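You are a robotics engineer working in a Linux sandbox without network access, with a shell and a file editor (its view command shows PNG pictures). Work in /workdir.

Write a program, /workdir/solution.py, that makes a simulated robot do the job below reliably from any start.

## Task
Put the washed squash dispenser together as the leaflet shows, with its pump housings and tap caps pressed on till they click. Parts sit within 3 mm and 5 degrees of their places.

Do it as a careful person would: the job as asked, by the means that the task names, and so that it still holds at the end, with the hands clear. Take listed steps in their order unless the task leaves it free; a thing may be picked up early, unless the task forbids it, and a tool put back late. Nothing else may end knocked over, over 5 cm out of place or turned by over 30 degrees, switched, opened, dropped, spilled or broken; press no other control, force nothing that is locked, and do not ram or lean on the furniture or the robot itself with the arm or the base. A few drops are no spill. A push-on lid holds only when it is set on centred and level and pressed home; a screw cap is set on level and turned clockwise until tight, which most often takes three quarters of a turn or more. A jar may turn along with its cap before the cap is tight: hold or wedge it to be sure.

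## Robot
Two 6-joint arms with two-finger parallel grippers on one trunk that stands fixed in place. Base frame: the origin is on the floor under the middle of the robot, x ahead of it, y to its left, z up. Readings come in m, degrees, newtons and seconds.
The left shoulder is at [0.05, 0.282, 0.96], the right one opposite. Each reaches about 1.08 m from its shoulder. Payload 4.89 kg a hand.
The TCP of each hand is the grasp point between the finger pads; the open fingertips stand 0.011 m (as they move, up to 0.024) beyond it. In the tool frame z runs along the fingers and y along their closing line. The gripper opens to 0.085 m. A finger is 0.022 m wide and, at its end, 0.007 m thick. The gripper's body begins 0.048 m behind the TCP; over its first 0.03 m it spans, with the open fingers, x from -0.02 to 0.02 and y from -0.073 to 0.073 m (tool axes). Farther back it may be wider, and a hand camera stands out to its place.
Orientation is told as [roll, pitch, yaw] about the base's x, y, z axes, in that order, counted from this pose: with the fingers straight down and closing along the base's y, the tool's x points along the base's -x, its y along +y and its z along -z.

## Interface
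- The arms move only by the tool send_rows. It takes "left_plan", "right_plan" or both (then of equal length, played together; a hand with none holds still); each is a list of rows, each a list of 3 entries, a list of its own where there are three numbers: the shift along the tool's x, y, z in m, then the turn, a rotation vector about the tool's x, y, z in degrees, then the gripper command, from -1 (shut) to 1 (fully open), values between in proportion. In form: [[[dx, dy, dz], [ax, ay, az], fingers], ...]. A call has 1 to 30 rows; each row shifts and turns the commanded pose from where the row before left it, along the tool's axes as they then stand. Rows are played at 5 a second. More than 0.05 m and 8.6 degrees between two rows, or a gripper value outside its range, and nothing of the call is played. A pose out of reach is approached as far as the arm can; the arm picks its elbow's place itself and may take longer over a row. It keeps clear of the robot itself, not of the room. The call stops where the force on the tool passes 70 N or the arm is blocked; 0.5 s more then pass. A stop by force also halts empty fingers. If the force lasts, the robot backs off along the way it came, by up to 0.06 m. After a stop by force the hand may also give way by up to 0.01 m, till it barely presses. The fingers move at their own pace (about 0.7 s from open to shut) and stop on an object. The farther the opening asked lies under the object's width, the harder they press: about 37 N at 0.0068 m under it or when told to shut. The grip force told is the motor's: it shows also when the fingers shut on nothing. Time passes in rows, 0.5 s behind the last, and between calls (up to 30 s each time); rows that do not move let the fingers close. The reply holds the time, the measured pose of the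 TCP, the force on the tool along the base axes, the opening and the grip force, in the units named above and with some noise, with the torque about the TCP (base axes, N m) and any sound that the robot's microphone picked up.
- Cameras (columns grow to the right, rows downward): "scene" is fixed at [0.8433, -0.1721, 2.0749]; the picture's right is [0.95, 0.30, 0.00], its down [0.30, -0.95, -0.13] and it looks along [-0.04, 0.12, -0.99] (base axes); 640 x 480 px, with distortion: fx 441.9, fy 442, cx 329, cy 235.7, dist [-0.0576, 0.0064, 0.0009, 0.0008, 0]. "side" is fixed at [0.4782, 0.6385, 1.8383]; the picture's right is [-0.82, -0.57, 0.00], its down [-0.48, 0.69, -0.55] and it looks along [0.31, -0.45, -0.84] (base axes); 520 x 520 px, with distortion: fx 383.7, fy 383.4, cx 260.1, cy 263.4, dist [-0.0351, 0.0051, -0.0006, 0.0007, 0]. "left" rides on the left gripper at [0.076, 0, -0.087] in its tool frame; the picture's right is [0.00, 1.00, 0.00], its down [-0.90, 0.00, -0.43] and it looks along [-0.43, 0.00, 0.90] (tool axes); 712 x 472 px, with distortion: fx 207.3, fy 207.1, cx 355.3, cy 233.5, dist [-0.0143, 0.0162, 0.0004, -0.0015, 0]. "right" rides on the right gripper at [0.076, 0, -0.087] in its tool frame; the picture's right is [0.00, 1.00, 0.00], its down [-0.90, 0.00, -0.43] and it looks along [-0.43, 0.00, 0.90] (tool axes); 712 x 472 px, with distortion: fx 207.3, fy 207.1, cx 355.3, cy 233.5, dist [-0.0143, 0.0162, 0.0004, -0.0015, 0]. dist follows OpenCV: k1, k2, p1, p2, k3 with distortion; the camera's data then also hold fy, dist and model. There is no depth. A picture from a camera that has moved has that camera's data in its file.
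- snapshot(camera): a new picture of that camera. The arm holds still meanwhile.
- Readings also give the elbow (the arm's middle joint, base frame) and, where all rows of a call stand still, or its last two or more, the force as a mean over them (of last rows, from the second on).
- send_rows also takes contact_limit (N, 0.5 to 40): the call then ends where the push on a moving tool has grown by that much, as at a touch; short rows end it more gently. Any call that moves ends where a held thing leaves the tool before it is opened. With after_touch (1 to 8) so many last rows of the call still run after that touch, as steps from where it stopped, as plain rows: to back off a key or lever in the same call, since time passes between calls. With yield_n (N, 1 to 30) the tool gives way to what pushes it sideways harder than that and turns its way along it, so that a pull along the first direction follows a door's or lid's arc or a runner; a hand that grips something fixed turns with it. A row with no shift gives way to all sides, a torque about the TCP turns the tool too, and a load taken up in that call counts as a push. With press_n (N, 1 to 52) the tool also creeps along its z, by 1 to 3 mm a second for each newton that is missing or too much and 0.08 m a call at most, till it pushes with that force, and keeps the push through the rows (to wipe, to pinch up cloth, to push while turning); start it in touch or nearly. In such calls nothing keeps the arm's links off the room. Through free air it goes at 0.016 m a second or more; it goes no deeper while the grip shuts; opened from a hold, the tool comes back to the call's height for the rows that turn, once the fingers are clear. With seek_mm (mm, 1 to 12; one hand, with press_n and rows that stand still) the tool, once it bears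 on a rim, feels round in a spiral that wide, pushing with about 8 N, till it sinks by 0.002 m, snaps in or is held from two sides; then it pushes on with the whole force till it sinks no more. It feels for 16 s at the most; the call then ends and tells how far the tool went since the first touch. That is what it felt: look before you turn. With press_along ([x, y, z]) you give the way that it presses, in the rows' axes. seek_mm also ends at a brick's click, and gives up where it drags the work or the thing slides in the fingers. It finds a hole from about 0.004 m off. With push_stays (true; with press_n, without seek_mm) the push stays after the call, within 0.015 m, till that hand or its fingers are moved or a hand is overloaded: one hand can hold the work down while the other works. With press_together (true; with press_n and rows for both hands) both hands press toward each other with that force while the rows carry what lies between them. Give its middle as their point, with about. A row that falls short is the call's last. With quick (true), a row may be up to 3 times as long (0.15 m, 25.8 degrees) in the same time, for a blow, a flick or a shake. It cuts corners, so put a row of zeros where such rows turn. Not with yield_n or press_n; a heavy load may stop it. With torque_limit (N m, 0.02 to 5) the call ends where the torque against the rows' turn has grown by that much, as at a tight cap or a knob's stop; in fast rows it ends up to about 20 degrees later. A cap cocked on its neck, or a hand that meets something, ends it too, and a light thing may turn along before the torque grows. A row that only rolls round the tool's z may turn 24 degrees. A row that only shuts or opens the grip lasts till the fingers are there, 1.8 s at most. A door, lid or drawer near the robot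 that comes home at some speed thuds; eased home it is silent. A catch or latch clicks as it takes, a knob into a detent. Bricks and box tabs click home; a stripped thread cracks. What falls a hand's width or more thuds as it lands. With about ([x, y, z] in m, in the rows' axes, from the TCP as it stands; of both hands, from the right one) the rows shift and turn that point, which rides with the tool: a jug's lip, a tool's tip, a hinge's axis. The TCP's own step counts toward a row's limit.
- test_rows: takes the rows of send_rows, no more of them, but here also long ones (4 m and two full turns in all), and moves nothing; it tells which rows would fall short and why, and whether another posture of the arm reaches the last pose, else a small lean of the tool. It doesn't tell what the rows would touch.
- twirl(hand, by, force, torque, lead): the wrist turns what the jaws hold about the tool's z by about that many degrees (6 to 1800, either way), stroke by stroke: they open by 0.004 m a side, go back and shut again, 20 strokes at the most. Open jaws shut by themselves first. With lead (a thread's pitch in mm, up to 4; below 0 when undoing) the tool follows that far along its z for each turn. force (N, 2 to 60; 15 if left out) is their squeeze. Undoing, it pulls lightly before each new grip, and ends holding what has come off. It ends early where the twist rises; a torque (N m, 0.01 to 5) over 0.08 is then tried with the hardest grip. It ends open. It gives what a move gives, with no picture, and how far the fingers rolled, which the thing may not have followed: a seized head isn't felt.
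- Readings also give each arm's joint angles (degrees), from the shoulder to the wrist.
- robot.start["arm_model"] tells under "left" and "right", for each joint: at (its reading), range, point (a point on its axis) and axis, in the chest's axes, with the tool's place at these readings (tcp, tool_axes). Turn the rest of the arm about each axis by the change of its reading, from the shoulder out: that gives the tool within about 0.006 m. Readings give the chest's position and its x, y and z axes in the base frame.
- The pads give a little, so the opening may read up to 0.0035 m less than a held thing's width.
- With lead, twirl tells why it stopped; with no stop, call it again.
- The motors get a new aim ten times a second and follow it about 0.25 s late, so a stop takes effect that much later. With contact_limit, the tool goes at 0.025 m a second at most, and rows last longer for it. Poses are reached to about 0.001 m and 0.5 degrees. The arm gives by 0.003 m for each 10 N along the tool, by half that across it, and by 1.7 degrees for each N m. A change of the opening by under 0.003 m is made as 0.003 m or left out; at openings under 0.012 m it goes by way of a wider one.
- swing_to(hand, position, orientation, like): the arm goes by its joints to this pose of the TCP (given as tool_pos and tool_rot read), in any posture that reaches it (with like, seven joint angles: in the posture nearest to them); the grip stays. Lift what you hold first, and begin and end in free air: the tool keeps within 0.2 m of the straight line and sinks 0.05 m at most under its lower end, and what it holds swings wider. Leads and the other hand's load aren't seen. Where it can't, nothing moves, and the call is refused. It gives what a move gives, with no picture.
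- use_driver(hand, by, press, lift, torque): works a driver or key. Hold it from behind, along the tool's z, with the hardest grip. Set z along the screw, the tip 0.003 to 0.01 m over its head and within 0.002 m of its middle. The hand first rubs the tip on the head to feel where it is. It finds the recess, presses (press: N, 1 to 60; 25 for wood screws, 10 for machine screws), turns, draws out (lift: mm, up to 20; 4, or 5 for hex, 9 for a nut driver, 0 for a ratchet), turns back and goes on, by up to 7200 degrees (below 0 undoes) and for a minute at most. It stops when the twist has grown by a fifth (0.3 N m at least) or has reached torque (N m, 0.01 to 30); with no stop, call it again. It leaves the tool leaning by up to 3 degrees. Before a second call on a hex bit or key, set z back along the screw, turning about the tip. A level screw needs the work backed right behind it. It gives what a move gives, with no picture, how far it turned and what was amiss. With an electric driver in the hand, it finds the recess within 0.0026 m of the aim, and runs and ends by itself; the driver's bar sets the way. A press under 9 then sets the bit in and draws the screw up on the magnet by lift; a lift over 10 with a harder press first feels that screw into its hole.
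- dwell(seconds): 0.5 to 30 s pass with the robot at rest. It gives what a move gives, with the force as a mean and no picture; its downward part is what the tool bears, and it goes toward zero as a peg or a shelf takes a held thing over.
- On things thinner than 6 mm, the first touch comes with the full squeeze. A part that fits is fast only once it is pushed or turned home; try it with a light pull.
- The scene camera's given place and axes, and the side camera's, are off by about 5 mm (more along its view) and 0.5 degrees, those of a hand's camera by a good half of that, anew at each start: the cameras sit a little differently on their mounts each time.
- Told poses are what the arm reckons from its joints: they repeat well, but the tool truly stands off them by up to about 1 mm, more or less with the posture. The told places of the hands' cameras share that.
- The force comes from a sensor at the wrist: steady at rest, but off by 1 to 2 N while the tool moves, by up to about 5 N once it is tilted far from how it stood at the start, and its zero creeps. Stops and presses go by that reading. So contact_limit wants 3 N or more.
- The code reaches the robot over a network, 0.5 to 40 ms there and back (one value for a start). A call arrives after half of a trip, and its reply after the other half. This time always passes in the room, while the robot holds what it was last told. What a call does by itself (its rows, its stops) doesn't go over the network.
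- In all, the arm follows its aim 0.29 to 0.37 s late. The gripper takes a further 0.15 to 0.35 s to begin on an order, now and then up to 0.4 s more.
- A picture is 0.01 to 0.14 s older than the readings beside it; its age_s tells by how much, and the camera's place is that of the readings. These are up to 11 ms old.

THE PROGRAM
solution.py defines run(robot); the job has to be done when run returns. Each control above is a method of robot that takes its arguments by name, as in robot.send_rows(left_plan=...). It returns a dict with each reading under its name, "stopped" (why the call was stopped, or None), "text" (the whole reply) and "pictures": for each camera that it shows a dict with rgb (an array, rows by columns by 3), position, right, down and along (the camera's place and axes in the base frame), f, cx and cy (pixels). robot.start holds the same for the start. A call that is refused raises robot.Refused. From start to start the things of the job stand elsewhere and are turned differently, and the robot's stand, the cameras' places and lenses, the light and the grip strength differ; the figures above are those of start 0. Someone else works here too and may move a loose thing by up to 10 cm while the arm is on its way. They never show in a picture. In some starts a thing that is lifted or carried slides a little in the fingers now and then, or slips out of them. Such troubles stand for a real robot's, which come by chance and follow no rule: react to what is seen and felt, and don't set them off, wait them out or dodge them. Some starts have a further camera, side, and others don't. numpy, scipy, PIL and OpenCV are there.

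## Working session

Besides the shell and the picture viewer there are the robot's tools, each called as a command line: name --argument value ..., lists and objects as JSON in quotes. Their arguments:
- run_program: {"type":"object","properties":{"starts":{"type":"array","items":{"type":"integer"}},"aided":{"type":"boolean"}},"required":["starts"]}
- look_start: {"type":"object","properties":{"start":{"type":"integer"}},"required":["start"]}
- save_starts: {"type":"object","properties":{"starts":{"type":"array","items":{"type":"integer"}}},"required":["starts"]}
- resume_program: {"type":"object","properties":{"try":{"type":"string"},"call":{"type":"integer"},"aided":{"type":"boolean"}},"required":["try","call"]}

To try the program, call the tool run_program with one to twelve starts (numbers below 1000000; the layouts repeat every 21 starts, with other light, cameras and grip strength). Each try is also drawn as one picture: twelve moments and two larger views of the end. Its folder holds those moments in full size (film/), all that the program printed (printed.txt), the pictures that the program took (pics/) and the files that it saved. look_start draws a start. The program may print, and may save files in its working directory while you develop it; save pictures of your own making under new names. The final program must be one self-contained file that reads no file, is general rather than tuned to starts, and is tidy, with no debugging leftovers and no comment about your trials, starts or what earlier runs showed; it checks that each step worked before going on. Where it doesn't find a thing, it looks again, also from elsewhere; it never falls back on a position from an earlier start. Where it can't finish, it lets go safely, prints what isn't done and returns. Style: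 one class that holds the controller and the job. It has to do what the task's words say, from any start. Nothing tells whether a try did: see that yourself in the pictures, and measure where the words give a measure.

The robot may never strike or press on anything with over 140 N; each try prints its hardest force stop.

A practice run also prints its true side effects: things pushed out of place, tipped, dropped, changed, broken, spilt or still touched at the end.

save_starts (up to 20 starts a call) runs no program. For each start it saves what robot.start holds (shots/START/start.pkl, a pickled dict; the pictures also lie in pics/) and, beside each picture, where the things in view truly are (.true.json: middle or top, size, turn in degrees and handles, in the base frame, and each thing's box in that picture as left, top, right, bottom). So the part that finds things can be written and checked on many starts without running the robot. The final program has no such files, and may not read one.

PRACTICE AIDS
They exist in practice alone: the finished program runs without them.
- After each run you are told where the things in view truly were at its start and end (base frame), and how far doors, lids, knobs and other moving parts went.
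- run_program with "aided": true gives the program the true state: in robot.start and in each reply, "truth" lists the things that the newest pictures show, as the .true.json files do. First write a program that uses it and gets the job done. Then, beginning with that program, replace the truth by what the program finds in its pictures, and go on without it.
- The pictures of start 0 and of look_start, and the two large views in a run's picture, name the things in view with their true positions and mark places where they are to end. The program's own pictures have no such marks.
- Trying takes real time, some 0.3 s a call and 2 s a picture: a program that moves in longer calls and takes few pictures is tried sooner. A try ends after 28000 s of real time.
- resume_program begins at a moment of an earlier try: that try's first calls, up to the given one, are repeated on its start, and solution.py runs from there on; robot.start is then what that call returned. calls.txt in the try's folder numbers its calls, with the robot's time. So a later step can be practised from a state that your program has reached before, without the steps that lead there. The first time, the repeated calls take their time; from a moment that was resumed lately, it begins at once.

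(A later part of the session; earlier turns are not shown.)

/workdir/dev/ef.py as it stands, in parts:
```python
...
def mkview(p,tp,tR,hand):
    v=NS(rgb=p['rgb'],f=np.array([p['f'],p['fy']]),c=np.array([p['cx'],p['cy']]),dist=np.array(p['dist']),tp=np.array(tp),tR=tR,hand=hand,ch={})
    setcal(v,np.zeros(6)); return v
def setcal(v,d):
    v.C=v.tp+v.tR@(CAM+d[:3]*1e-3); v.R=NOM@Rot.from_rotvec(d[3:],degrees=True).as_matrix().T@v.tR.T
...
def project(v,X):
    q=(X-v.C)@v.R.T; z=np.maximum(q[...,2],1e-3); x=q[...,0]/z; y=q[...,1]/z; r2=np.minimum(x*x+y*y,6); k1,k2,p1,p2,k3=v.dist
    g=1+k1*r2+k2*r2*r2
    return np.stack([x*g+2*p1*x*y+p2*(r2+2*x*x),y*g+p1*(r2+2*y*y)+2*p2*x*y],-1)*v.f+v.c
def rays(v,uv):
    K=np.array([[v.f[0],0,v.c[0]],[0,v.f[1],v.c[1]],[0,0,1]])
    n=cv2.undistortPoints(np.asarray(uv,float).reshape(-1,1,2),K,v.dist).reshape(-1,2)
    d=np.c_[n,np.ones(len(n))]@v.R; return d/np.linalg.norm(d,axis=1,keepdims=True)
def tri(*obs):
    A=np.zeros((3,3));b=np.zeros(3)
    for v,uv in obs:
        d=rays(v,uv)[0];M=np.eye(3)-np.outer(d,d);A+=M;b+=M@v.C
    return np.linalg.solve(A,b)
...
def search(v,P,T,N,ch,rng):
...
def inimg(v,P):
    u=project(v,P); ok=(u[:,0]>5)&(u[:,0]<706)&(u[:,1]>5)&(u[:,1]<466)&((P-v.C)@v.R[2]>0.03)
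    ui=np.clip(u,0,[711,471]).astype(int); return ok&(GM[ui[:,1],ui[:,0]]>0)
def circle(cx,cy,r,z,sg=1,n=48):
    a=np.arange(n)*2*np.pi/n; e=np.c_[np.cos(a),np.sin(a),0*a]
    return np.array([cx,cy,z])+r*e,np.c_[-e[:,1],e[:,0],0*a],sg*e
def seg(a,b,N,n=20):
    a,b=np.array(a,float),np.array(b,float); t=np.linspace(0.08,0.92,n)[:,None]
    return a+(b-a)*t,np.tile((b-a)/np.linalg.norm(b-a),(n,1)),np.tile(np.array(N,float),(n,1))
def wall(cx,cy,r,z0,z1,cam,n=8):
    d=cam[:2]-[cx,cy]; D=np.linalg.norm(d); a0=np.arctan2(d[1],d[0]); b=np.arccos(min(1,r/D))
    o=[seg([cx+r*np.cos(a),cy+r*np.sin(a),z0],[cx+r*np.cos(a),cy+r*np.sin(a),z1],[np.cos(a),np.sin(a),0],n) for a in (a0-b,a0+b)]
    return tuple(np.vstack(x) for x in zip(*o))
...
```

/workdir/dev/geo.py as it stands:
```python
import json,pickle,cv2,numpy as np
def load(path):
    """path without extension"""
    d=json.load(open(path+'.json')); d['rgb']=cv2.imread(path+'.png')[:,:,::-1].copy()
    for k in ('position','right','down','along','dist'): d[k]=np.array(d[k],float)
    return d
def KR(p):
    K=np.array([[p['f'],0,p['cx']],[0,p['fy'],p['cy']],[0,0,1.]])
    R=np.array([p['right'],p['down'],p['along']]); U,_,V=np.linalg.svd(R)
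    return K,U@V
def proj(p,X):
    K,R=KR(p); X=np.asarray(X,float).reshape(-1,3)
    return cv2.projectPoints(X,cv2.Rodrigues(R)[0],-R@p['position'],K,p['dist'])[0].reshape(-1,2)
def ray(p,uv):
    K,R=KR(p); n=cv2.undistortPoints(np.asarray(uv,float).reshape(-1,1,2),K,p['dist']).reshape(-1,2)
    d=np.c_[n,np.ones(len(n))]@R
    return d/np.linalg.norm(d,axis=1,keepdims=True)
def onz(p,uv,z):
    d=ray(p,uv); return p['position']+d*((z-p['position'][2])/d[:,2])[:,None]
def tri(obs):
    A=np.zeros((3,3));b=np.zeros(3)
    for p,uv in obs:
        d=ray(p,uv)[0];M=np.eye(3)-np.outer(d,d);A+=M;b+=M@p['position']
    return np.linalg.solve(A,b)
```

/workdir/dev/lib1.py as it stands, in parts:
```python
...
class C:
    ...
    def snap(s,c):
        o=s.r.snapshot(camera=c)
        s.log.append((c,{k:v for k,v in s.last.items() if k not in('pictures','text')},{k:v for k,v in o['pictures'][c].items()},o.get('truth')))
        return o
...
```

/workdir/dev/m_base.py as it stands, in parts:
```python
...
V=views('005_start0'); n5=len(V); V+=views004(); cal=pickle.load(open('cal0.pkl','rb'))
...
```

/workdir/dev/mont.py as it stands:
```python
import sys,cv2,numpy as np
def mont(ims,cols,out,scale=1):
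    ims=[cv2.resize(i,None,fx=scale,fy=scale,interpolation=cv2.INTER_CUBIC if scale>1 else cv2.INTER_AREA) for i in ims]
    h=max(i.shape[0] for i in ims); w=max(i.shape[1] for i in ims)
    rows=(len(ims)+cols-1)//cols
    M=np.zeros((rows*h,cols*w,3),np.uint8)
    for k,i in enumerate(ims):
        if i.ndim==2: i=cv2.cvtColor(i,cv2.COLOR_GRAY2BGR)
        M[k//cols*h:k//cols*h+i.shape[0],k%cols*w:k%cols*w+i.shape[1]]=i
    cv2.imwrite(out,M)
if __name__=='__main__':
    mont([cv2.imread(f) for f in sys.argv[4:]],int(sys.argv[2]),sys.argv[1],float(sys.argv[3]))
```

View /tmp/m.png

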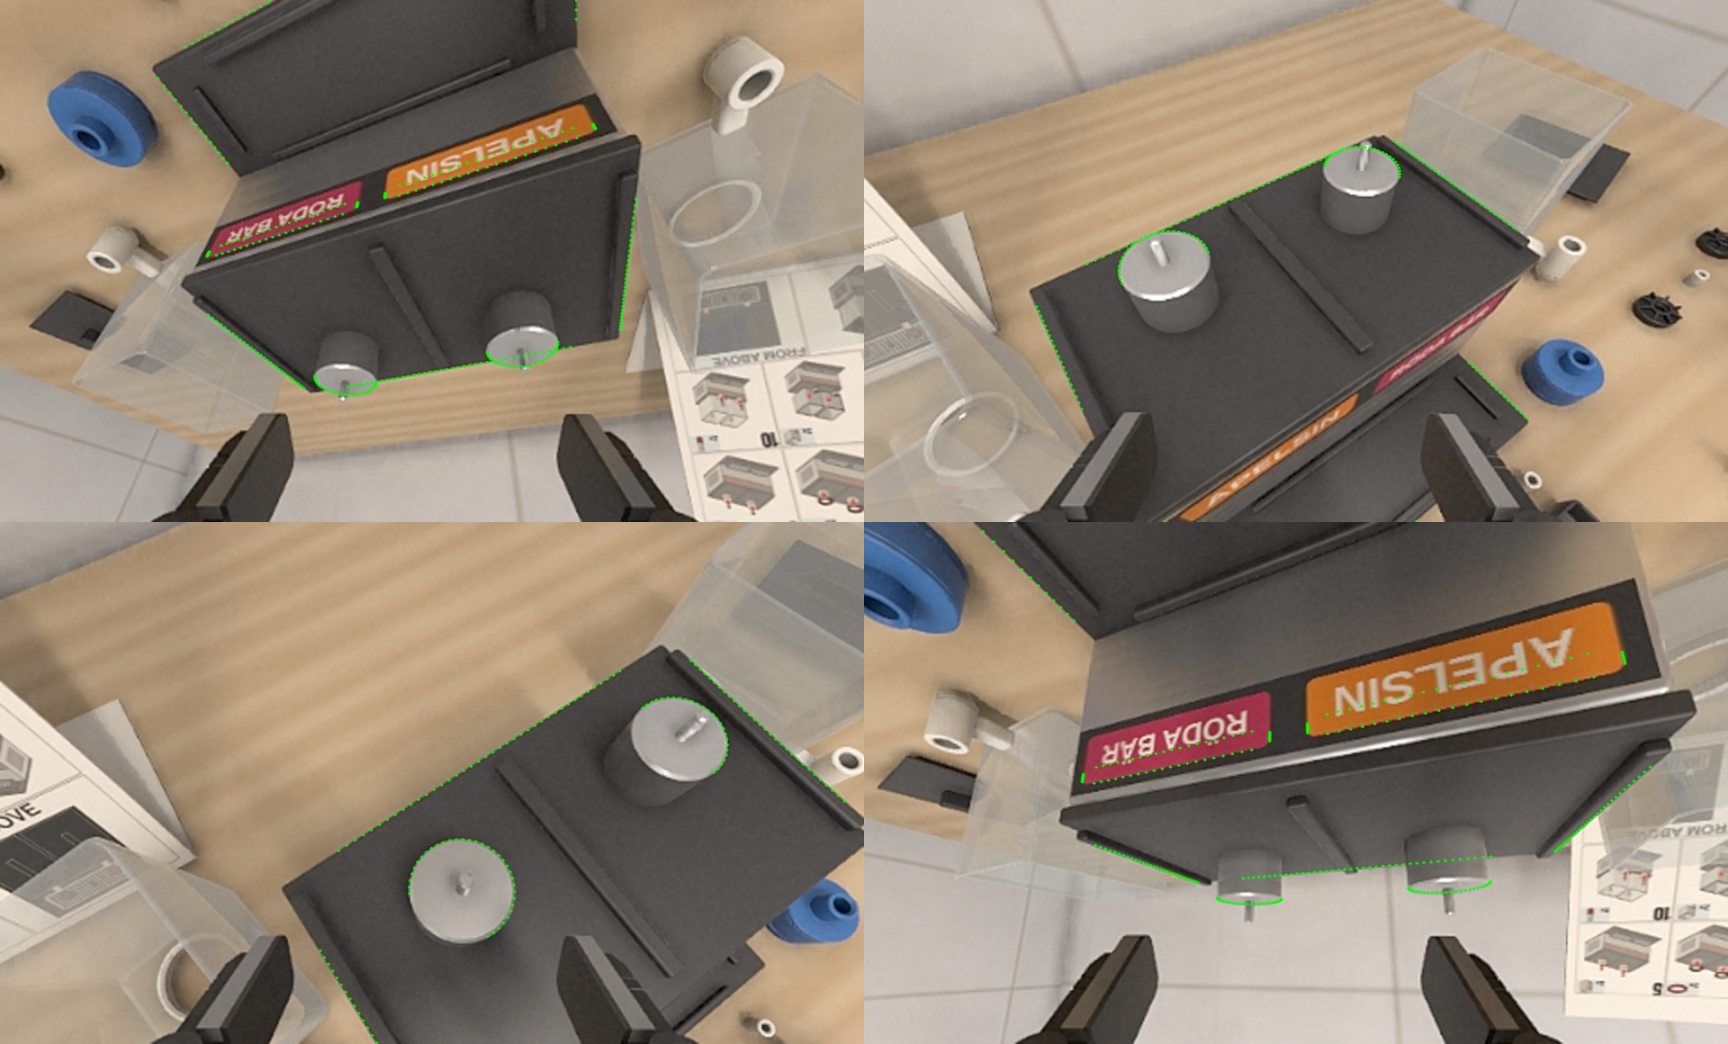

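```bash
cd /workdir/dev; cat > m_parts.py <<'E'
from m_base import *
par,cal=pickle.load(open('base1.pkl','rb')); par['lz0']=86
for v in V: setcal(v,cal[v.hand])
def cyl(r,z0,z1,ch,cam,n=40,cx=0,cy=0):
    return [(*circle(cx,cy,r,z1,n=n),ch,'far' if cam[2]>z1 else 'near'),(*circle(cx,cy,r,z0,n=n),ch,'near'),(*wall(cx,cy,r,z0,z1,cam,4),ch,'all' if np.hypot(cam[0]-cx,cam[1]-cy)>3*r and z1-z0>9 else 'no')]
def rect(hx,hy,z,ch,vis,cx=0,n=20):
    return [(*seg([cx+s*hx,-hy,z],[cx+s*hx,hy,z],[s,0,0],n),ch,vis) for s in (-1,1)]+[(*seg([cx-hx,s*hy,z],[cx+hx,s*hy,z],[0,s,0],n),ch,vis) for s in (-1,1)]
def seal(p,cam): return cyl(p['sr'],p['sz0'],p['sz'],'red',cam)+[(*circle(0,0,p['si'],p['sz'],-1),'red','far'),(*circle(0,0,p['si'],p['sz0'],-1),'red','near' if cam[2]>0.8*np.hypot(*cam[:2]) else 'no')]
def housing(p,cam): return cyl(p['Hr'],0,p['Hz'],'blue',cam)+[(*circle(0,0,p['Hi'],p['Ht'],-1,20),'blue','all' if cam[2]>70 else 'no'),(*circle(0,0,p['Hs'],p['Ht'],1,20),'blue','all' if cam[2]>70 else 'no')]
def cap(p,cam): return cyl(p['cr'],0,p['cz'],'dark',cam)+cyl(p['cb'],p['cz'],p['ct'],'red',cam,24)
def imp(p,cam): return cyl(p['ir'],0,p['iz'],'dark',cam)
def bush(p,cam): return [(*circle(0,0,p['ur'],14,1,20),'white','far'),(*circle(0,0,p['ui'],14,-1,16),'white','all' if cam[2]>70 else 'no'),(*wall(0,0,p['ur'],0,14,cam,4),'white','all' if np.hypot(*cam[:2])>60 else 'no')]
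def tube(p,cam): return [(*circle(0,0,p['tr'],p['tt'],1,20),'white','far' if cam[2]>90 else 'no'),(*circle(0,0,p['ti'],p['tt'],-1,16),'white','all' if cam[2]>100 else 'no'),(*wall(0,0,p['tr'],30,69,cam,8),'white','all' if np.hypot(*cam[:2])>60 else 'no')]
def piston(p,cam): return [(*circle(0,0,p['nr'],p['nt'],1,20),'white','far' if cam[2]>60 else 'no'),(*wall(0,0,p['nr'],25,45,cam,8),'white','all' if np.hypot(*cam[:2])>40 else 'no')]+[(*circle(0,0,p['nR'],0,1,20),'red','near' if np.hypot(*cam[:2])>40 else 'no'),(*wall(0,0,p['nR'],0,20,cam,8),'red','all' if np.hypot(*cam[:2])>40 else 'no'),(*circle(0,0,p['nR'],p['nz'],1,20),'any','no')]
def pan(p,cam): return rect(p['Px'],p['Py'],p['Pz'],'dark','far')+rect(p['Px0'],p['Py0'],0,'dark','near')
def lid(p,cam): return rect(p['Lx'],p['Ly'],p['Lz'],'dark','far')+rect(p['Lx'],p['Ly'],p['Lz0'],'dark','near')
def bowl(p,cam):
    hi=cam[2]>90
    return [(*circle(0,0,p['Br'],p['Bz']),'light','far' if hi else 'no'),(*circle(0,0,p['Bi'],p['Bz'],-1),'light','all' if hi else 'no'),(*circle(p['Tx'],0,p['Tr'],p['Tz'],1,24),'white','all' if hi else 'no'),(*circle(p['Tx'],0,p['Ti'],p['Tz'],-1,24),'white','all' if hi else 'no')]+rect(p['Wx'],p['Wy'],p['Wz'],'white','all',p['Wc'])
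par.update(sr=29,si=23,sz=9,sz0=1,Hr=26,Hz=27,Hi=7,Hs=10,Ht=41,cr=17,cz=27,cb=10,ct=33,ir=17,iz=8,ur=6,ui=3.3,tr=6,ti=4,tt=69,nr=6,nR=7,nt=45,nz=22,Px=28,Py=105,Px0=28,Py0=105,Pz=22,Lx=72,Ly=59,Lz=12,Lz0=9,Br=33,Bi=29.5,Bz=9,Tx=-121,Tr=12,Ti=7.5,Tz=45,Wx=70,Wy=57,Wz=135,Wc=-15)
W=V[n5:]
def q(x,y,ox,oy,s=1.8): return [(606-(x-ox)/s-.5,340-(y-oy)/s-.5)]
def at(n,x,y,a=0): par.update({n+'x':x,n+'y':y,n+'a':a})
def near(n,z,hands=('left','right'),maxd=0.26,bad=()):
    P=np.array([[par[n+'x'],par[n+'y'],740+z]])*1e-3
    return [i for i,v in enumerate(V) if v.hand in hands and inimg(v,P)[0] and np.linalg.norm(P-v.C)<maxd and not 22<=i<=27 and i not in bad and v.C[0]<P[0,0]+0.05]
if __name__=='__main__':
    nm={v.name:v for v in W}
    print('cap',tri((nm['/017_left'],q(88,272,0,0,1.904)),(nm['/026_left'],q(755,1456,0,1294,1.904)),(nm['/022_left'],q(490,907,0,647,1.904))))
    print('tap',tri((nm['/037_left'],q(449,932,0,612)),(nm['/040_left'],q(1343,1115,900,612)),(nm['/035_left'],q(1346,178,900,0))))
    print('collar',tri((nm['/037_left'],q(424,829,0,612)),(nm['/040_left'],q(1318,900,900,612)),(nm['/042_left'],q(733,1446,0,1224))))
    print('rim',tri((nm['/037_left'],q(546,728,0,612)),(nm['/040_left'],q(1473,905,900,612))),tri((nm['/037_left'],q(314,738,0,612)),(nm['/040_left'],q(1160,952,900,612))),tri((nm['/037_left'],q(490,658,0,612)),(nm['/040_left'],q(1393,716,900,612))))
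    print('lid',tri((nm['/042_left'],q(485,1433,0,1224)),(nm['/044_left'],q(1383,1508,900,1224))),tri((nm['/042_left'],q(240,1560,0,1224)),(nm['/044_left'],q(1128,1568,900,1224))))
    print('handle',tri((nm['/042_left'],q(378,1594,0,1224)),(nm['/044_left'],q(1279,1553,900,1224))),tri((nm['/042_left'],q(366,1583,0,1224)),(nm['/044_left'],q(1268,1548,900,1224))),tri((nm['/042_left'],q(501,1522,0,1224)),(nm['/044_left'],q(1402,1524,900,1224))),tri((nm['/042_left'],q(385,1625,0,1224)),(nm['/044_left'],q(1282,1602,900,1224))))
    print('knob',tri((nm['/028_left'],q(1413,1576,952,1294,1.904)),(nm['/024_left'],q(1417,914,952,647,1.904))),tri((nm['/028_left'],q(1458,1575,952,1294,1.904)),(nm['/024_left'],q(1460,914,952,647,1.904))),tri((nm['/028_left'],q(1089,1650,952,1294,1.904)),(nm['/024_left'],q(1062,969,952,647,1.904))),tri((nm['/028_left'],q(1412,1517,952,1294,1.904)),(nm['/026_left'],q(470,1475,0,1294,1.904))))
E
python3 m_parts.py
```

```text
cap [0.72354504 0.14392449 0.77049466]
tap [0.90097207 0.22151604 0.78432364]
collar [1.02717291 0.24240654 0.75060664]
rim [0.95322453 0.17326507 0.87294949] [0.93320878 0.28071703 0.87717585] [1.079614   0.19144503 0.87578122]
lid [1.03720942 0.38825493 0.74963907] [0.95699612 0.50549795 0.7500977 ]
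handle [0.93645785 0.43675647 0.7666508 ] [0.94060617 0.44190078 0.76669925] [0.96802823 0.38634234 0.76563677] [0.92992472 0.43487582 0.751515  ]
knob [0.68738835 0.29331886 0.77030415] [0.68765696 0.2803011  0.77025471] [0.66987781 0.38670303 0.75709864] [0.70646586 0.29315181 0.76911845]
```

```bash
cd /workdir/dev; cat > m_parts2.py <<'E'
from m_parts import *
at('s1',740.5,447.5);at('H1',823.5,250.5);at('c1',723.5,144);at('i1',780,-327);at('i2',790,-464);at('u1',749.5,-93);at('u2',779,-394);at('t1',690,-357);at('t2',710,-403);at('n1',655,-233);at('n2',709,-463);at('P',697,1,1);at('L1',950,413,-56);at('L2',986,-453,14);at('B1',1026,241,9);at('B2',994,-261,9)
par.update(ct=31,cz=25,Tx=-127,Tz=44,Bz=10,Wc=-18,Lz=10,Lz0=7)
tb=list(range(43,47))
objs=[('s1',seal,near('s1',5)),('H1',housing,near('H1',20)),('c1',cap,near('c1',20,maxd=0.2)),('i1',imp,near('i1',5,maxd=.2)),('i2',imp,near('i2',5,maxd=.2)),('u1',bush,near('u1',10,maxd=.2)),('u2',bush,near('u2',10,maxd=.2)),('t1',tube,near('t1',50,maxd=.2,bad=tb)),('t2',tube,near('t2',50,maxd=.2,bad=tb)),('n1',piston,near('n1',30,maxd=.2)),('n2',piston,near('n2',30,maxd=.2)),('P',pan,near('P',10)),('L1',lid,near('L1',10)),('L2',lid,near('L2',10,maxd=.35)),('B1',bowl,near('B1',60,maxd=.3)),('B2',bowl,near('B2',60,maxd=.3))]
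F={seal:'sr si sz sz0',housing:'Hr Hz Hi Hs Ht',cap:'cr cz cb ct',imp:'ir iz',bush:'ur ui',tube:'tr ti tt',piston:'nr nR nt',pan:'Px Py Px0 Py0 Pz',lid:'Lx Ly Lz Lz0',bowl:'Br Bi Bz Tx Tr Ti Tz Wx Wy Wz Wc'}
ims=[]
for fn,fr in F.items():
    O=[o for o in objs if o[1] is fn]; print(fn.__name__,[o[2] for o in O])
    pose=[o[0]+k for o in O for k in ('xya' if fn in(pan,lid,bowl) else 'xy')]
    par,_,draw=fit(V,O,par,pose,cal,rngs=(5,3),verbose=False)
    par,_,draw=fit(V,O,par,pose+fr.split(),cal,rngs=(3,2,2,1.5))
    P=np.array([par[O[0][0]+'x'],par[O[0][0]+'y'],760])*1e-3
    for i in sorted(O[0][2],key=lambda i:np.linalg.norm(V[i].C-P))[:2]:
        a=draw(i,4); s=min(1,380/max(a.shape[:2])); ims.append(cv2.resize(a,None,fx=s,fy=s,interpolation=cv2.INTER_AREA))
mont(ims,5,'/tmp/m.png')
idx=[i for i in list(range(0,15))+[18,19]+list(range(31,42))+list(range(n5,n5+8))]
p,c,draw=fit(V,[('b',base,idx)],par,['bx','by','ba','hy','hr','hz','db','dz','dw','rz','af','aw','az','fx','l0','l1','lz0','lz1'],cal,('left','right'),rngs=(4,3,2,1.5))
pickle.dump((p,c),open('base2.pkl','wb'))
E
time python3 m_parts2.py
```

```text
seal [[15, 56, 58, 59]]
n 278 med 0.197 s1x=740.73(0.05) s1y=448.33(0.12) sr=28.84(0.09) si=23.12(0.10) sz=8.99(0.17) sz0=0.17(0.15)
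housing [[13, 15, 16, 17, 19, 21, 58, 59, 60, 61, 62]]
n 848 med 0.346 H1x=823.51(0.05) H1y=251.75(0.04) Hr=25.04(0.06) Hz=26.92(0.12) Hi=6.19(0.05) Hs=10.21(0.06) Ht=39.15(0.06)
cap [[13, 17, 52, 55, 58, 60]]
n 390 med 0.321 c1x=724.28(0.04) c1y=144.38(0.04) cr=16.76(0.04) cz=23.82(0.09) cb=9.63(0.07) ct=29.98(0.12)
imp [[43, 67], [43, 68]]
n 148 med 0.184 i1x=780.69(0.16) i1y=-326.38(0.13) i2x=791.04(0.16) i2y=-463.38(0.16) ir=17.90(0.11) iz=6.21(0.41)
bush [[46], [43, 67, 68]]
n 131 med 0.288 u1x=749.34(0.14) u1y=-92.21(0.13) u2x=778.14(0.14) u2y=-393.36(0.12) ur=5.92(0.09) ui=3.14(0.10)
tube [[66, 68, 69, 70, 71, 72], [66, 67, 68, 69, 70, 71]]
n 325 med 0.487 t1x=689.59(0.09) t1y=-356.54(0.11) t2x=708.51(0.08) t2y=-402.54(0.09) tr=5.96(0.07) ti=3.76(0.06) tt=68.06(0.10)
piston [[45, 72], [44, 66, 67, 68, 69, 70, 71]]
n 331 med 0.296 n1x=655.36(0.25) n1y=-232.02(0.11) n2x=708.29(0.06) n2y=-462.22(0.08) nr=6.00(0.06) nR=6.75(0.07) nt=42.45(0.15)
pan [[13, 14, 46, 52, 53, 54, 55]]
n 143 med 0.291 Px=699.62(10.00) Py=0.40(10.00) Pa=0.75(0.12) Px=699.62(7.08) Py=0.40(0.19) Px0=28.96(7.08) Py0=105.06(0.17) Pz=21.93(0.35)
lid [[20, 21, 64, 65], [41, 42, 43, 68, 74, 76]]
n 609 med 0.18 L1x=949.71(0.11) L1y=414.01(0.08) L1a=-55.68(0.08) L2x=985.13(0.16) L2y=-451.35(0.13) L2a=14.55(0.12) Lx=71.58(0.10) Ly=58.63(0.09) Lz=9.84(0.13) Lz0=7.71(0.17)
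bowl [[9, 10, 18, 20, 49, 62, 63, 64, 65], [41, 74, 75, 76]]
n 1713 med 0.229 B1x=1028.06(0.10) B1y=241.96(0.06) B1a=9.11(0.04) B2x=995.75(0.15) B2y=-261.35(0.09) B2a=8.65(0.06) Br=34.97(0.11) Bi=29.59(0.06) Bz=9.49(0.11) Tx=-128.28(0.12) Tr=12.36(0.06) Ti=7.48(0.06) Tz=43.74(0.09) Wx=70.30(0.15) Wy=56.61(0.06) Wz=134.54(0.11) Wc=-21.27(0.21)
n 6328 med 0.262 bx=950.71(0.06) by=0.84(0.02) ba=-0.02(0.02) hy=63.04(0.04) hr=21.82(0.05) hz=162.98(0.09) db=55.41(0.11) dz=133.48(0.12) dw=128.96(0.07) rz=138.92(0.07) af=-171.34(0.07) aw=130.37(0.10) az=9.90(0.16) fx=-95.96(0.08) l0=8.48(0.07) l1=117.04(0.08) lz0=84.57(0.09) lz1=114.57(0.11)
left [-0.862  0.072  3.058  0.194  0.141 -0.   ] [0.068 0.063 0.085 0.014 0.016 0.01 ]
right [ 0.766  3.357 -0.604  0.087 -0.252  0.468] [0.165 0.132 0.107 0.027 0.037 0.016]
real	0m29.823s
user	0m33.748s
sys	0m0.308s
```

View /tmp/m.png

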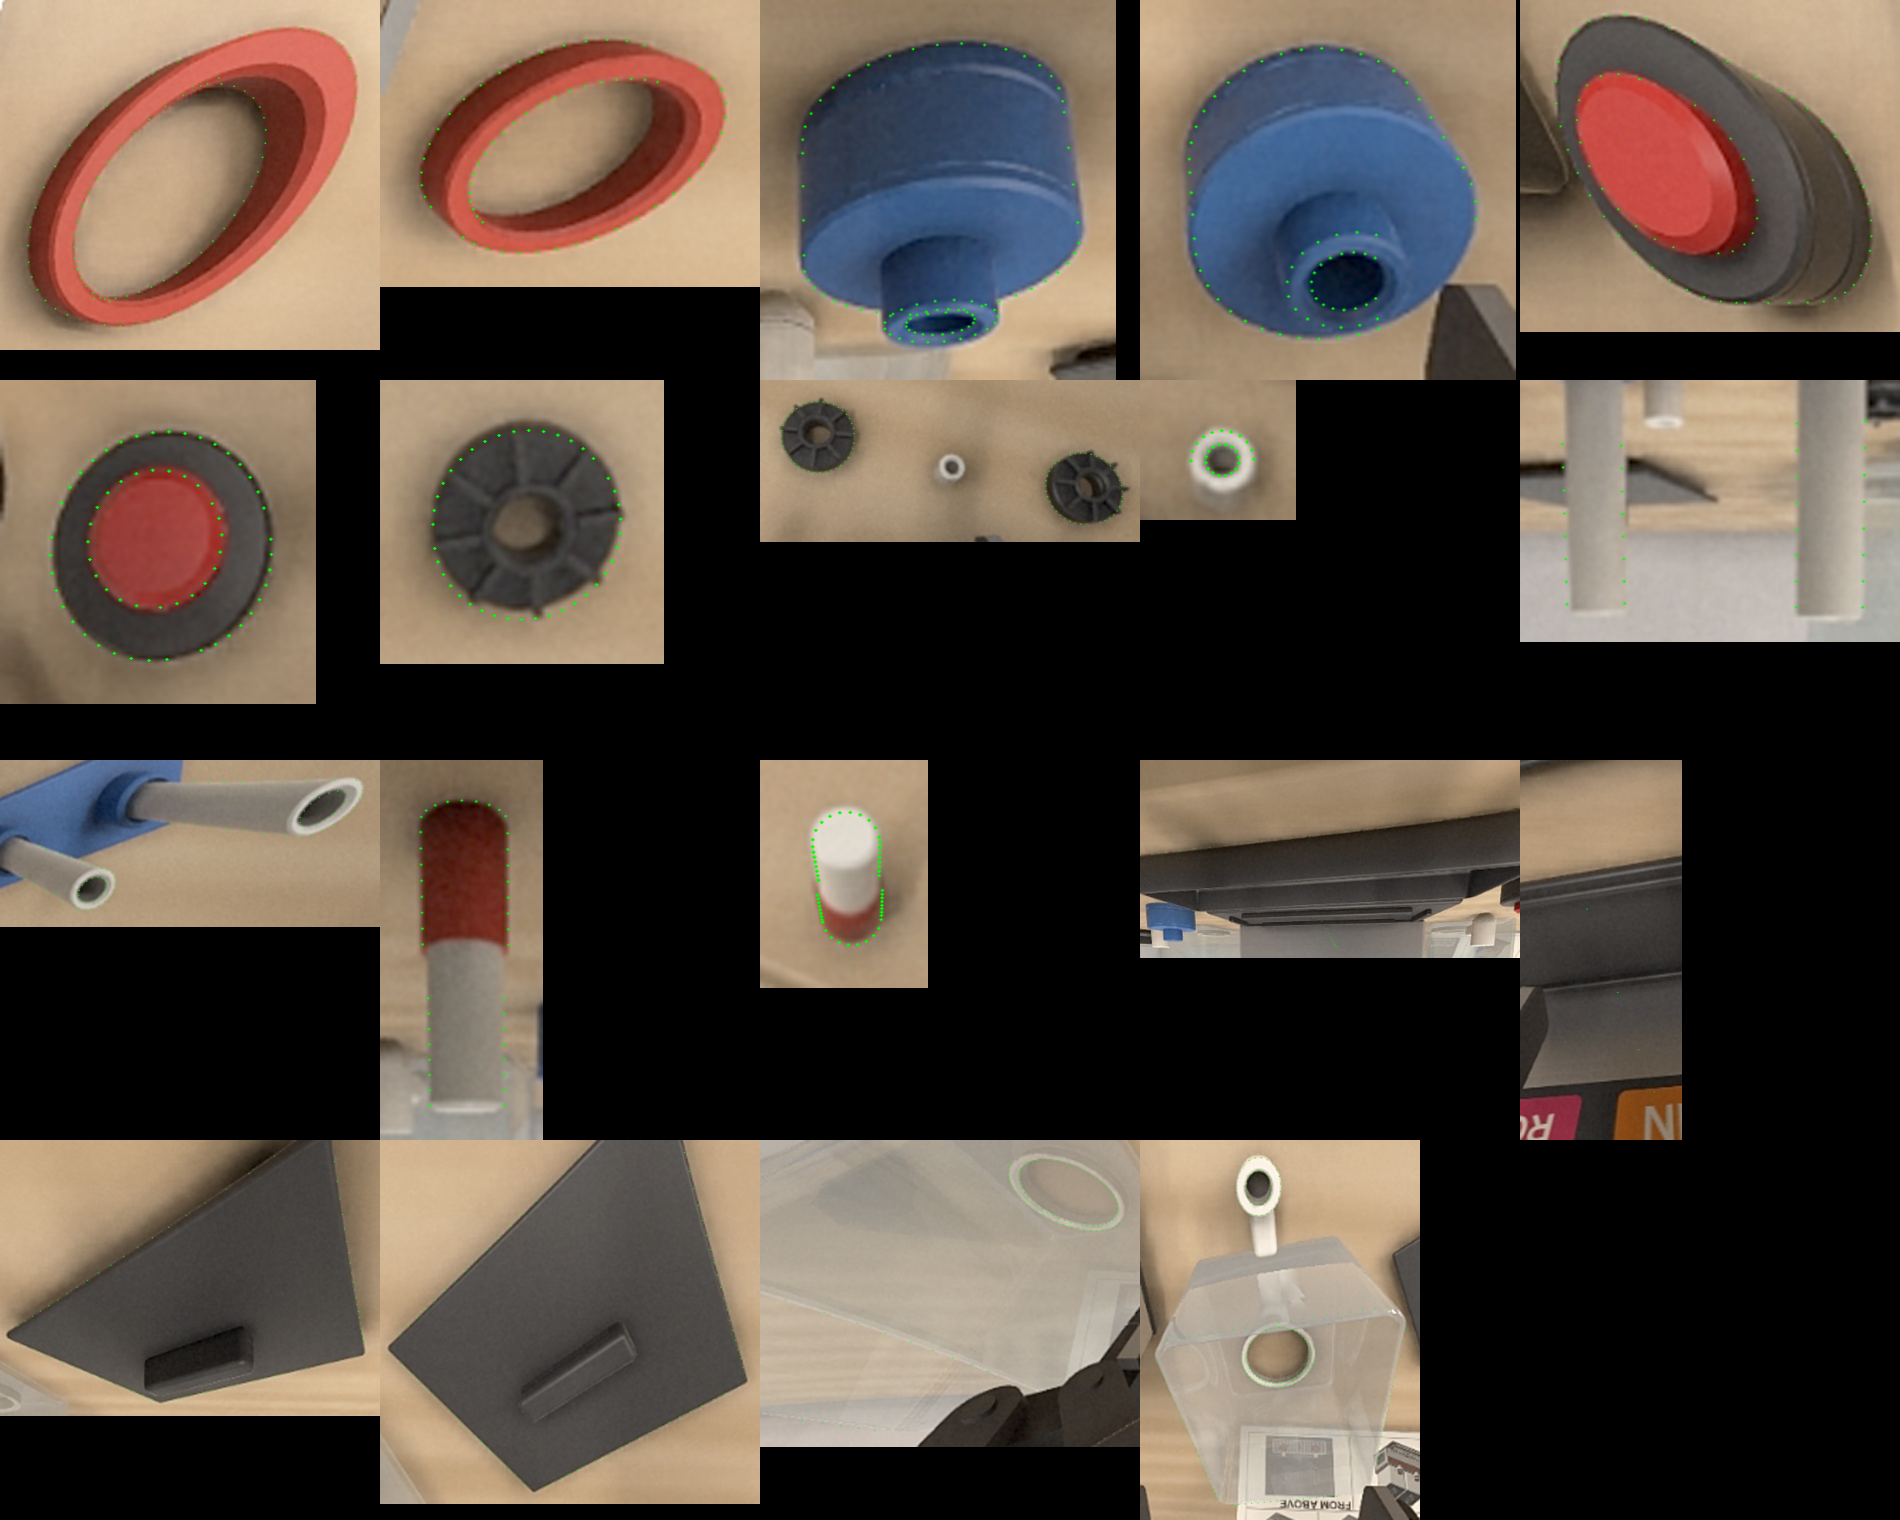

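```bash
cd /workdir/dev; cat > m_grip.py <<'E'
from ef import *
from geo import load
from mont import mont
np.set_printoptions(precision=2,suppress=True,linewidth=200)
def tv(p,key):
    v=mkview(p,[0,0,0],np.eye(3),key); return v
V=[]
for s in range(20):
    r=pickle.load(open(f'../shots/{s}/start.pkl','rb'))
    for h in ('left','right'): V.append(tv(r['pictures'][h],(s,h)))
for c,r,p,t in [pickle.load(open('../runs/005_start0/log.pkl','rb'))[i] for i in (0,15,22,29,30,31,45)]: V.append(tv(p,(0,c)))
_,c0=pickle.load(open('base2.pkl','rb'))
ref=tv(load('../runs/003_start0/pics/006_left'),(0,'left')); setcal(ref,c0['left']); V.append(ref)
# pixel a, pixel b, x-plane guess a,b, outward side (pixel direction)
S=[((25,451.5),(113,366),13.5,13.5,(-1,-1)),((152,460),(184,402),-13.5,-13.5,(1,1)),((193,399),(198,460),19,19,(-1,0)),((246,366),(264,414),19,19,(1,0)),
((281,303),(257.5,355),-11,-11,(1,1)),((279,272),(282.5,291),9,-9,(1,0)),((266,269.5),(277,269.5),11,11,(0,-1)),((235,298),(220,319),7,7,(-1,-1)),((173,344),(192,339),7,7,(0,-1)),((306,385.3),(328,385.3),-11,-11,(0,-1)),((333,386),(350,391.5),-11,-11,(0,-1))]
E0=[];NN=[]
for a,b,xa,xb,n in S:
    d=rays(ref,[a,b]); P=ref.C+d*((np.array([xa,xb])*1e-3-ref.C[0])/d[:,0])[:,None]; E0.append(P*1e3)
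    N=np.cross(P[0]-ref.C,P[1]-ref.C); N/=np.linalg.norm(N)
    u=project(ref,P[:1]+N*1e-3)-project(ref,P[:1]); NN.append(N*np.sign(u[0]@n))
E0=np.array(E0);NN=np.array(NN); print(E0.reshape(-1,6))
D=E0-ref.C*1e3; D/=np.linalg.norm(D,axis=2,keepdims=True)
npts=[16,12,12,12,12,6,5,6,6,6,5]
def model(x):
    x=x.reshape(-1,2,2); E=E0+x[:,:,:1]*D+x[:,:,1:]*NN[:,None]
    o=[seg(e[0],e[1],n,k) for e,n,k in zip(E,NN,npts)]; P,T,N=[np.vstack(z) for z in zip(*o)]
    m=np.array([1,-1,1]); return E,np.vstack([P,P*m])*1e-3,np.vstack([T,T*m]),np.vstack([N,N*m])
keys=sorted(set(v.hand for v in V)); nk=len(keys)
cal=np.zeros((nk,7)); xm=np.zeros(len(S)*4)
def measure(v,c,rng):
    setcal(v,c[:6]); E,P,T,N=model(xm); u,n,st=search(v,P,T,N,'dark',rng); ok=(st>10)&(u[:,1]<468)&(u[:,0]>3)&(u[:,0]<708); return ok,u,n
def r1(v,c,P,m):
    setcal(v,c[:6]); ok,u,n=m; return (((project(v,P)-u)*n).sum(1)+c[6])[ok]
E,P,T,N=model(xm)
for k,key in enumerate(keys):
    W=[v for v in V if v.hand==key]
    for rng in (20,14,8,4,2):
        M=[measure(v,cal[k],rng) for v in W]
        cal[k]=least_squares(lambda c:np.hstack([r1(v,c,P,m) for v,m in zip(W,M)]+[c/[3,3,3,.3,.3,.3,.3]*max(1,rng/2)]),cal[k],loss='cauchy',f_scale=max(0.5,rng/5)).x
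for it in range(8):
    E,P,T,N=model(xm); nm=len(xm); H=np.zeros((nm+7*nk,)*2); g=np.zeros(nm+7*nk); allr=[]
    Ps=[model(xm+1e-3*np.eye(nm)[j])[1] for j in range(nm)]
    for v in V:
        k=keys.index(v.hand); m=measure(v,cal[k],2); r=r1(v,cal[k],P,m); allr.append(r)
        J=np.zeros((len(r),len(g)))
        for j in range(nm): J[:,j]=(r1(v,cal[k],Ps[j],m)-r)/1e-3
        for j in range(7): J[:,nm+7*k+j]=(r1(v,cal[k]+1e-3*np.eye(7)[j],P,m)-r)/1e-3
        w=1/(1+(r/0.25)**2)/0.3**2; H+=J.T@(J*w[:,None]); g+=J.T@(w*r)
    pw=np.r_[np.tile([1/6.,1/3.],nm//2),np.tile([1/2,1/2,1/2,5,5,5,5],nk)]**2; x=np.r_[xm,cal.ravel()]; x0=0*x
    for h in('left','right'):
        k=keys.index((0,h)); pw[nm+7*k:nm+7*k+6]=np.array([2.5,2.5,2.5,8,8,8])**2; x0[nm+7*k:nm+7*k+6]=c0[h]
    x-=np.linalg.solve(H+np.diag(pw),g+pw*(x-x0)); xm=x[:nm]; cal=x[nm:].reshape(-1,7)
    print(it,np.median(np.abs(np.hstack(allr))),max(np.median(np.abs(r)) for r in allr))
E=model(xm)[0]; print(np.c_[E.reshape(-1,6),NN]); print(cal[:8]); print('mean',cal.mean(0),'sd',cal.std(0)); print(c0)
pickle.dump((E,NN,dict(zip(keys,cal))),open('grip.pkl','wb'))
E
time python3 m_grip.py
```

```text
[[ 13.5  -69.16 -60.07  13.5  -71.17 -44.24]
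 [-13.5  -60.76 -54.78 -13.5  -62.87 -40.92]
 [ 19.   -38.26 -56.01  19.   -29.95 -65.77]
 [ 19.   -29.6  -48.55  19.   -20.4  -59.12]
 [-11.   -42.57   5.75 -11.   -42.64 -25.17]
 [  9.   -41.24   7.83  -9.   -43.9   13.52]
 [ 11.   -47.65   7.27  11.   -41.81   7.3 ]
 [  7.   -56.14  -9.75   7.   -55.85 -21.91]
 [  7.   -65.97 -32.98   7.   -60.65 -31.06]
 [-11.   -18.89 -37.21 -11.   -10.47 -37.21]
 [-11.    -8.53 -37.45 -11.    -1.99 -39.31]]
0 0.23932161026698184 0.4076431489704041
1 0.14415376500445376 0.4682280410717719
2 0.10144964139800709 0.267061877864882
3 0.08516782531111938 0.18176437218775765
4 0.08068795218962879 0.1733132903026428
5 0.07930554641287518 0.15872691594096322
6 0.07911782055627613 0.1510119537280321
7 0.07928614689054161 0.14176748177571025
[[ 12.09 -71.54 -59.43  12.11 -73.58 -43.15   0.73  -0.68  -0.09]
 [-11.56 -59.94 -55.39 -11.58 -61.69 -41.83  -0.53   0.84   0.13]
 [ 17.04 -39.35 -54.9   16.9  -30.83 -64.94   0.19  -0.75  -0.64]
 [ 16.66 -30.55 -46.85  16.7  -21.04 -57.95   0.01   0.75   0.66]
 [ -9.12 -41.9    3.91  -9.94 -42.29 -25.84  -0.44   0.9   -0.  ]
 [  7.1  -42.06  10.6   -6.6  -42.23  10.95  -0.01   0.91   0.41]
 [ 11.85 -47.55   7.58  10.74 -42.38   8.99   0.82  -0.     0.58]
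 [  7.38 -55.86 -10.14   7.2  -56.02 -21.95   0.62  -0.78  -0.02]
 [  7.48 -66.29 -32.35   6.66 -61.72 -29.75   0.72  -0.24   0.66]
 [ 10.01 -14.39 -47.32   9.82  -8.   -47.19   0.47  -0.     0.88]
 [  9.91  -6.28 -47.7    9.72  -1.28 -48.94   0.44   0.25   0.86]]
[[-0.54 -0.43  4.08  0.12  0.06 -0.1   0.13]
 [-0.32  3.25 -1.37  0.16 -0.04  0.36 -0.01]
 [ 0.36 -3.6  -3.41 -0.04  0.26  0.17 -0.18]
 [-0.69 -2.    1.3   0.   -0.03 -0.02 -0.1 ]
 [-1.14  0.63 -0.87  0.08  0.03 -0.15 -0.08]
 [-1.5  -1.02  0.94 -0.19 -0.15  0.04  0.17]
 [-1.27  0.56  2.3   0.04  0.02  0.17 -0.22]
 [-2.43 -3.82  2.06  0.2   0.24  0.4   0.2 ]]
mean [ 0.19  0.03 -0.05 -0.03 -0.01 -0.    0.01] sd [2.16 1.7  2.87 0.14 0.13 0.2  0.13]
{'left': array([-0.86,  0.07,  3.06,  0.19,  0.14, -0.  ]), 'right': array([ 0.77,  3.36, -0.6 ,  0.09, -0.25,  0.47])}
real	0m3.833s
user	0m5.297s
sys	0m0.209s
```

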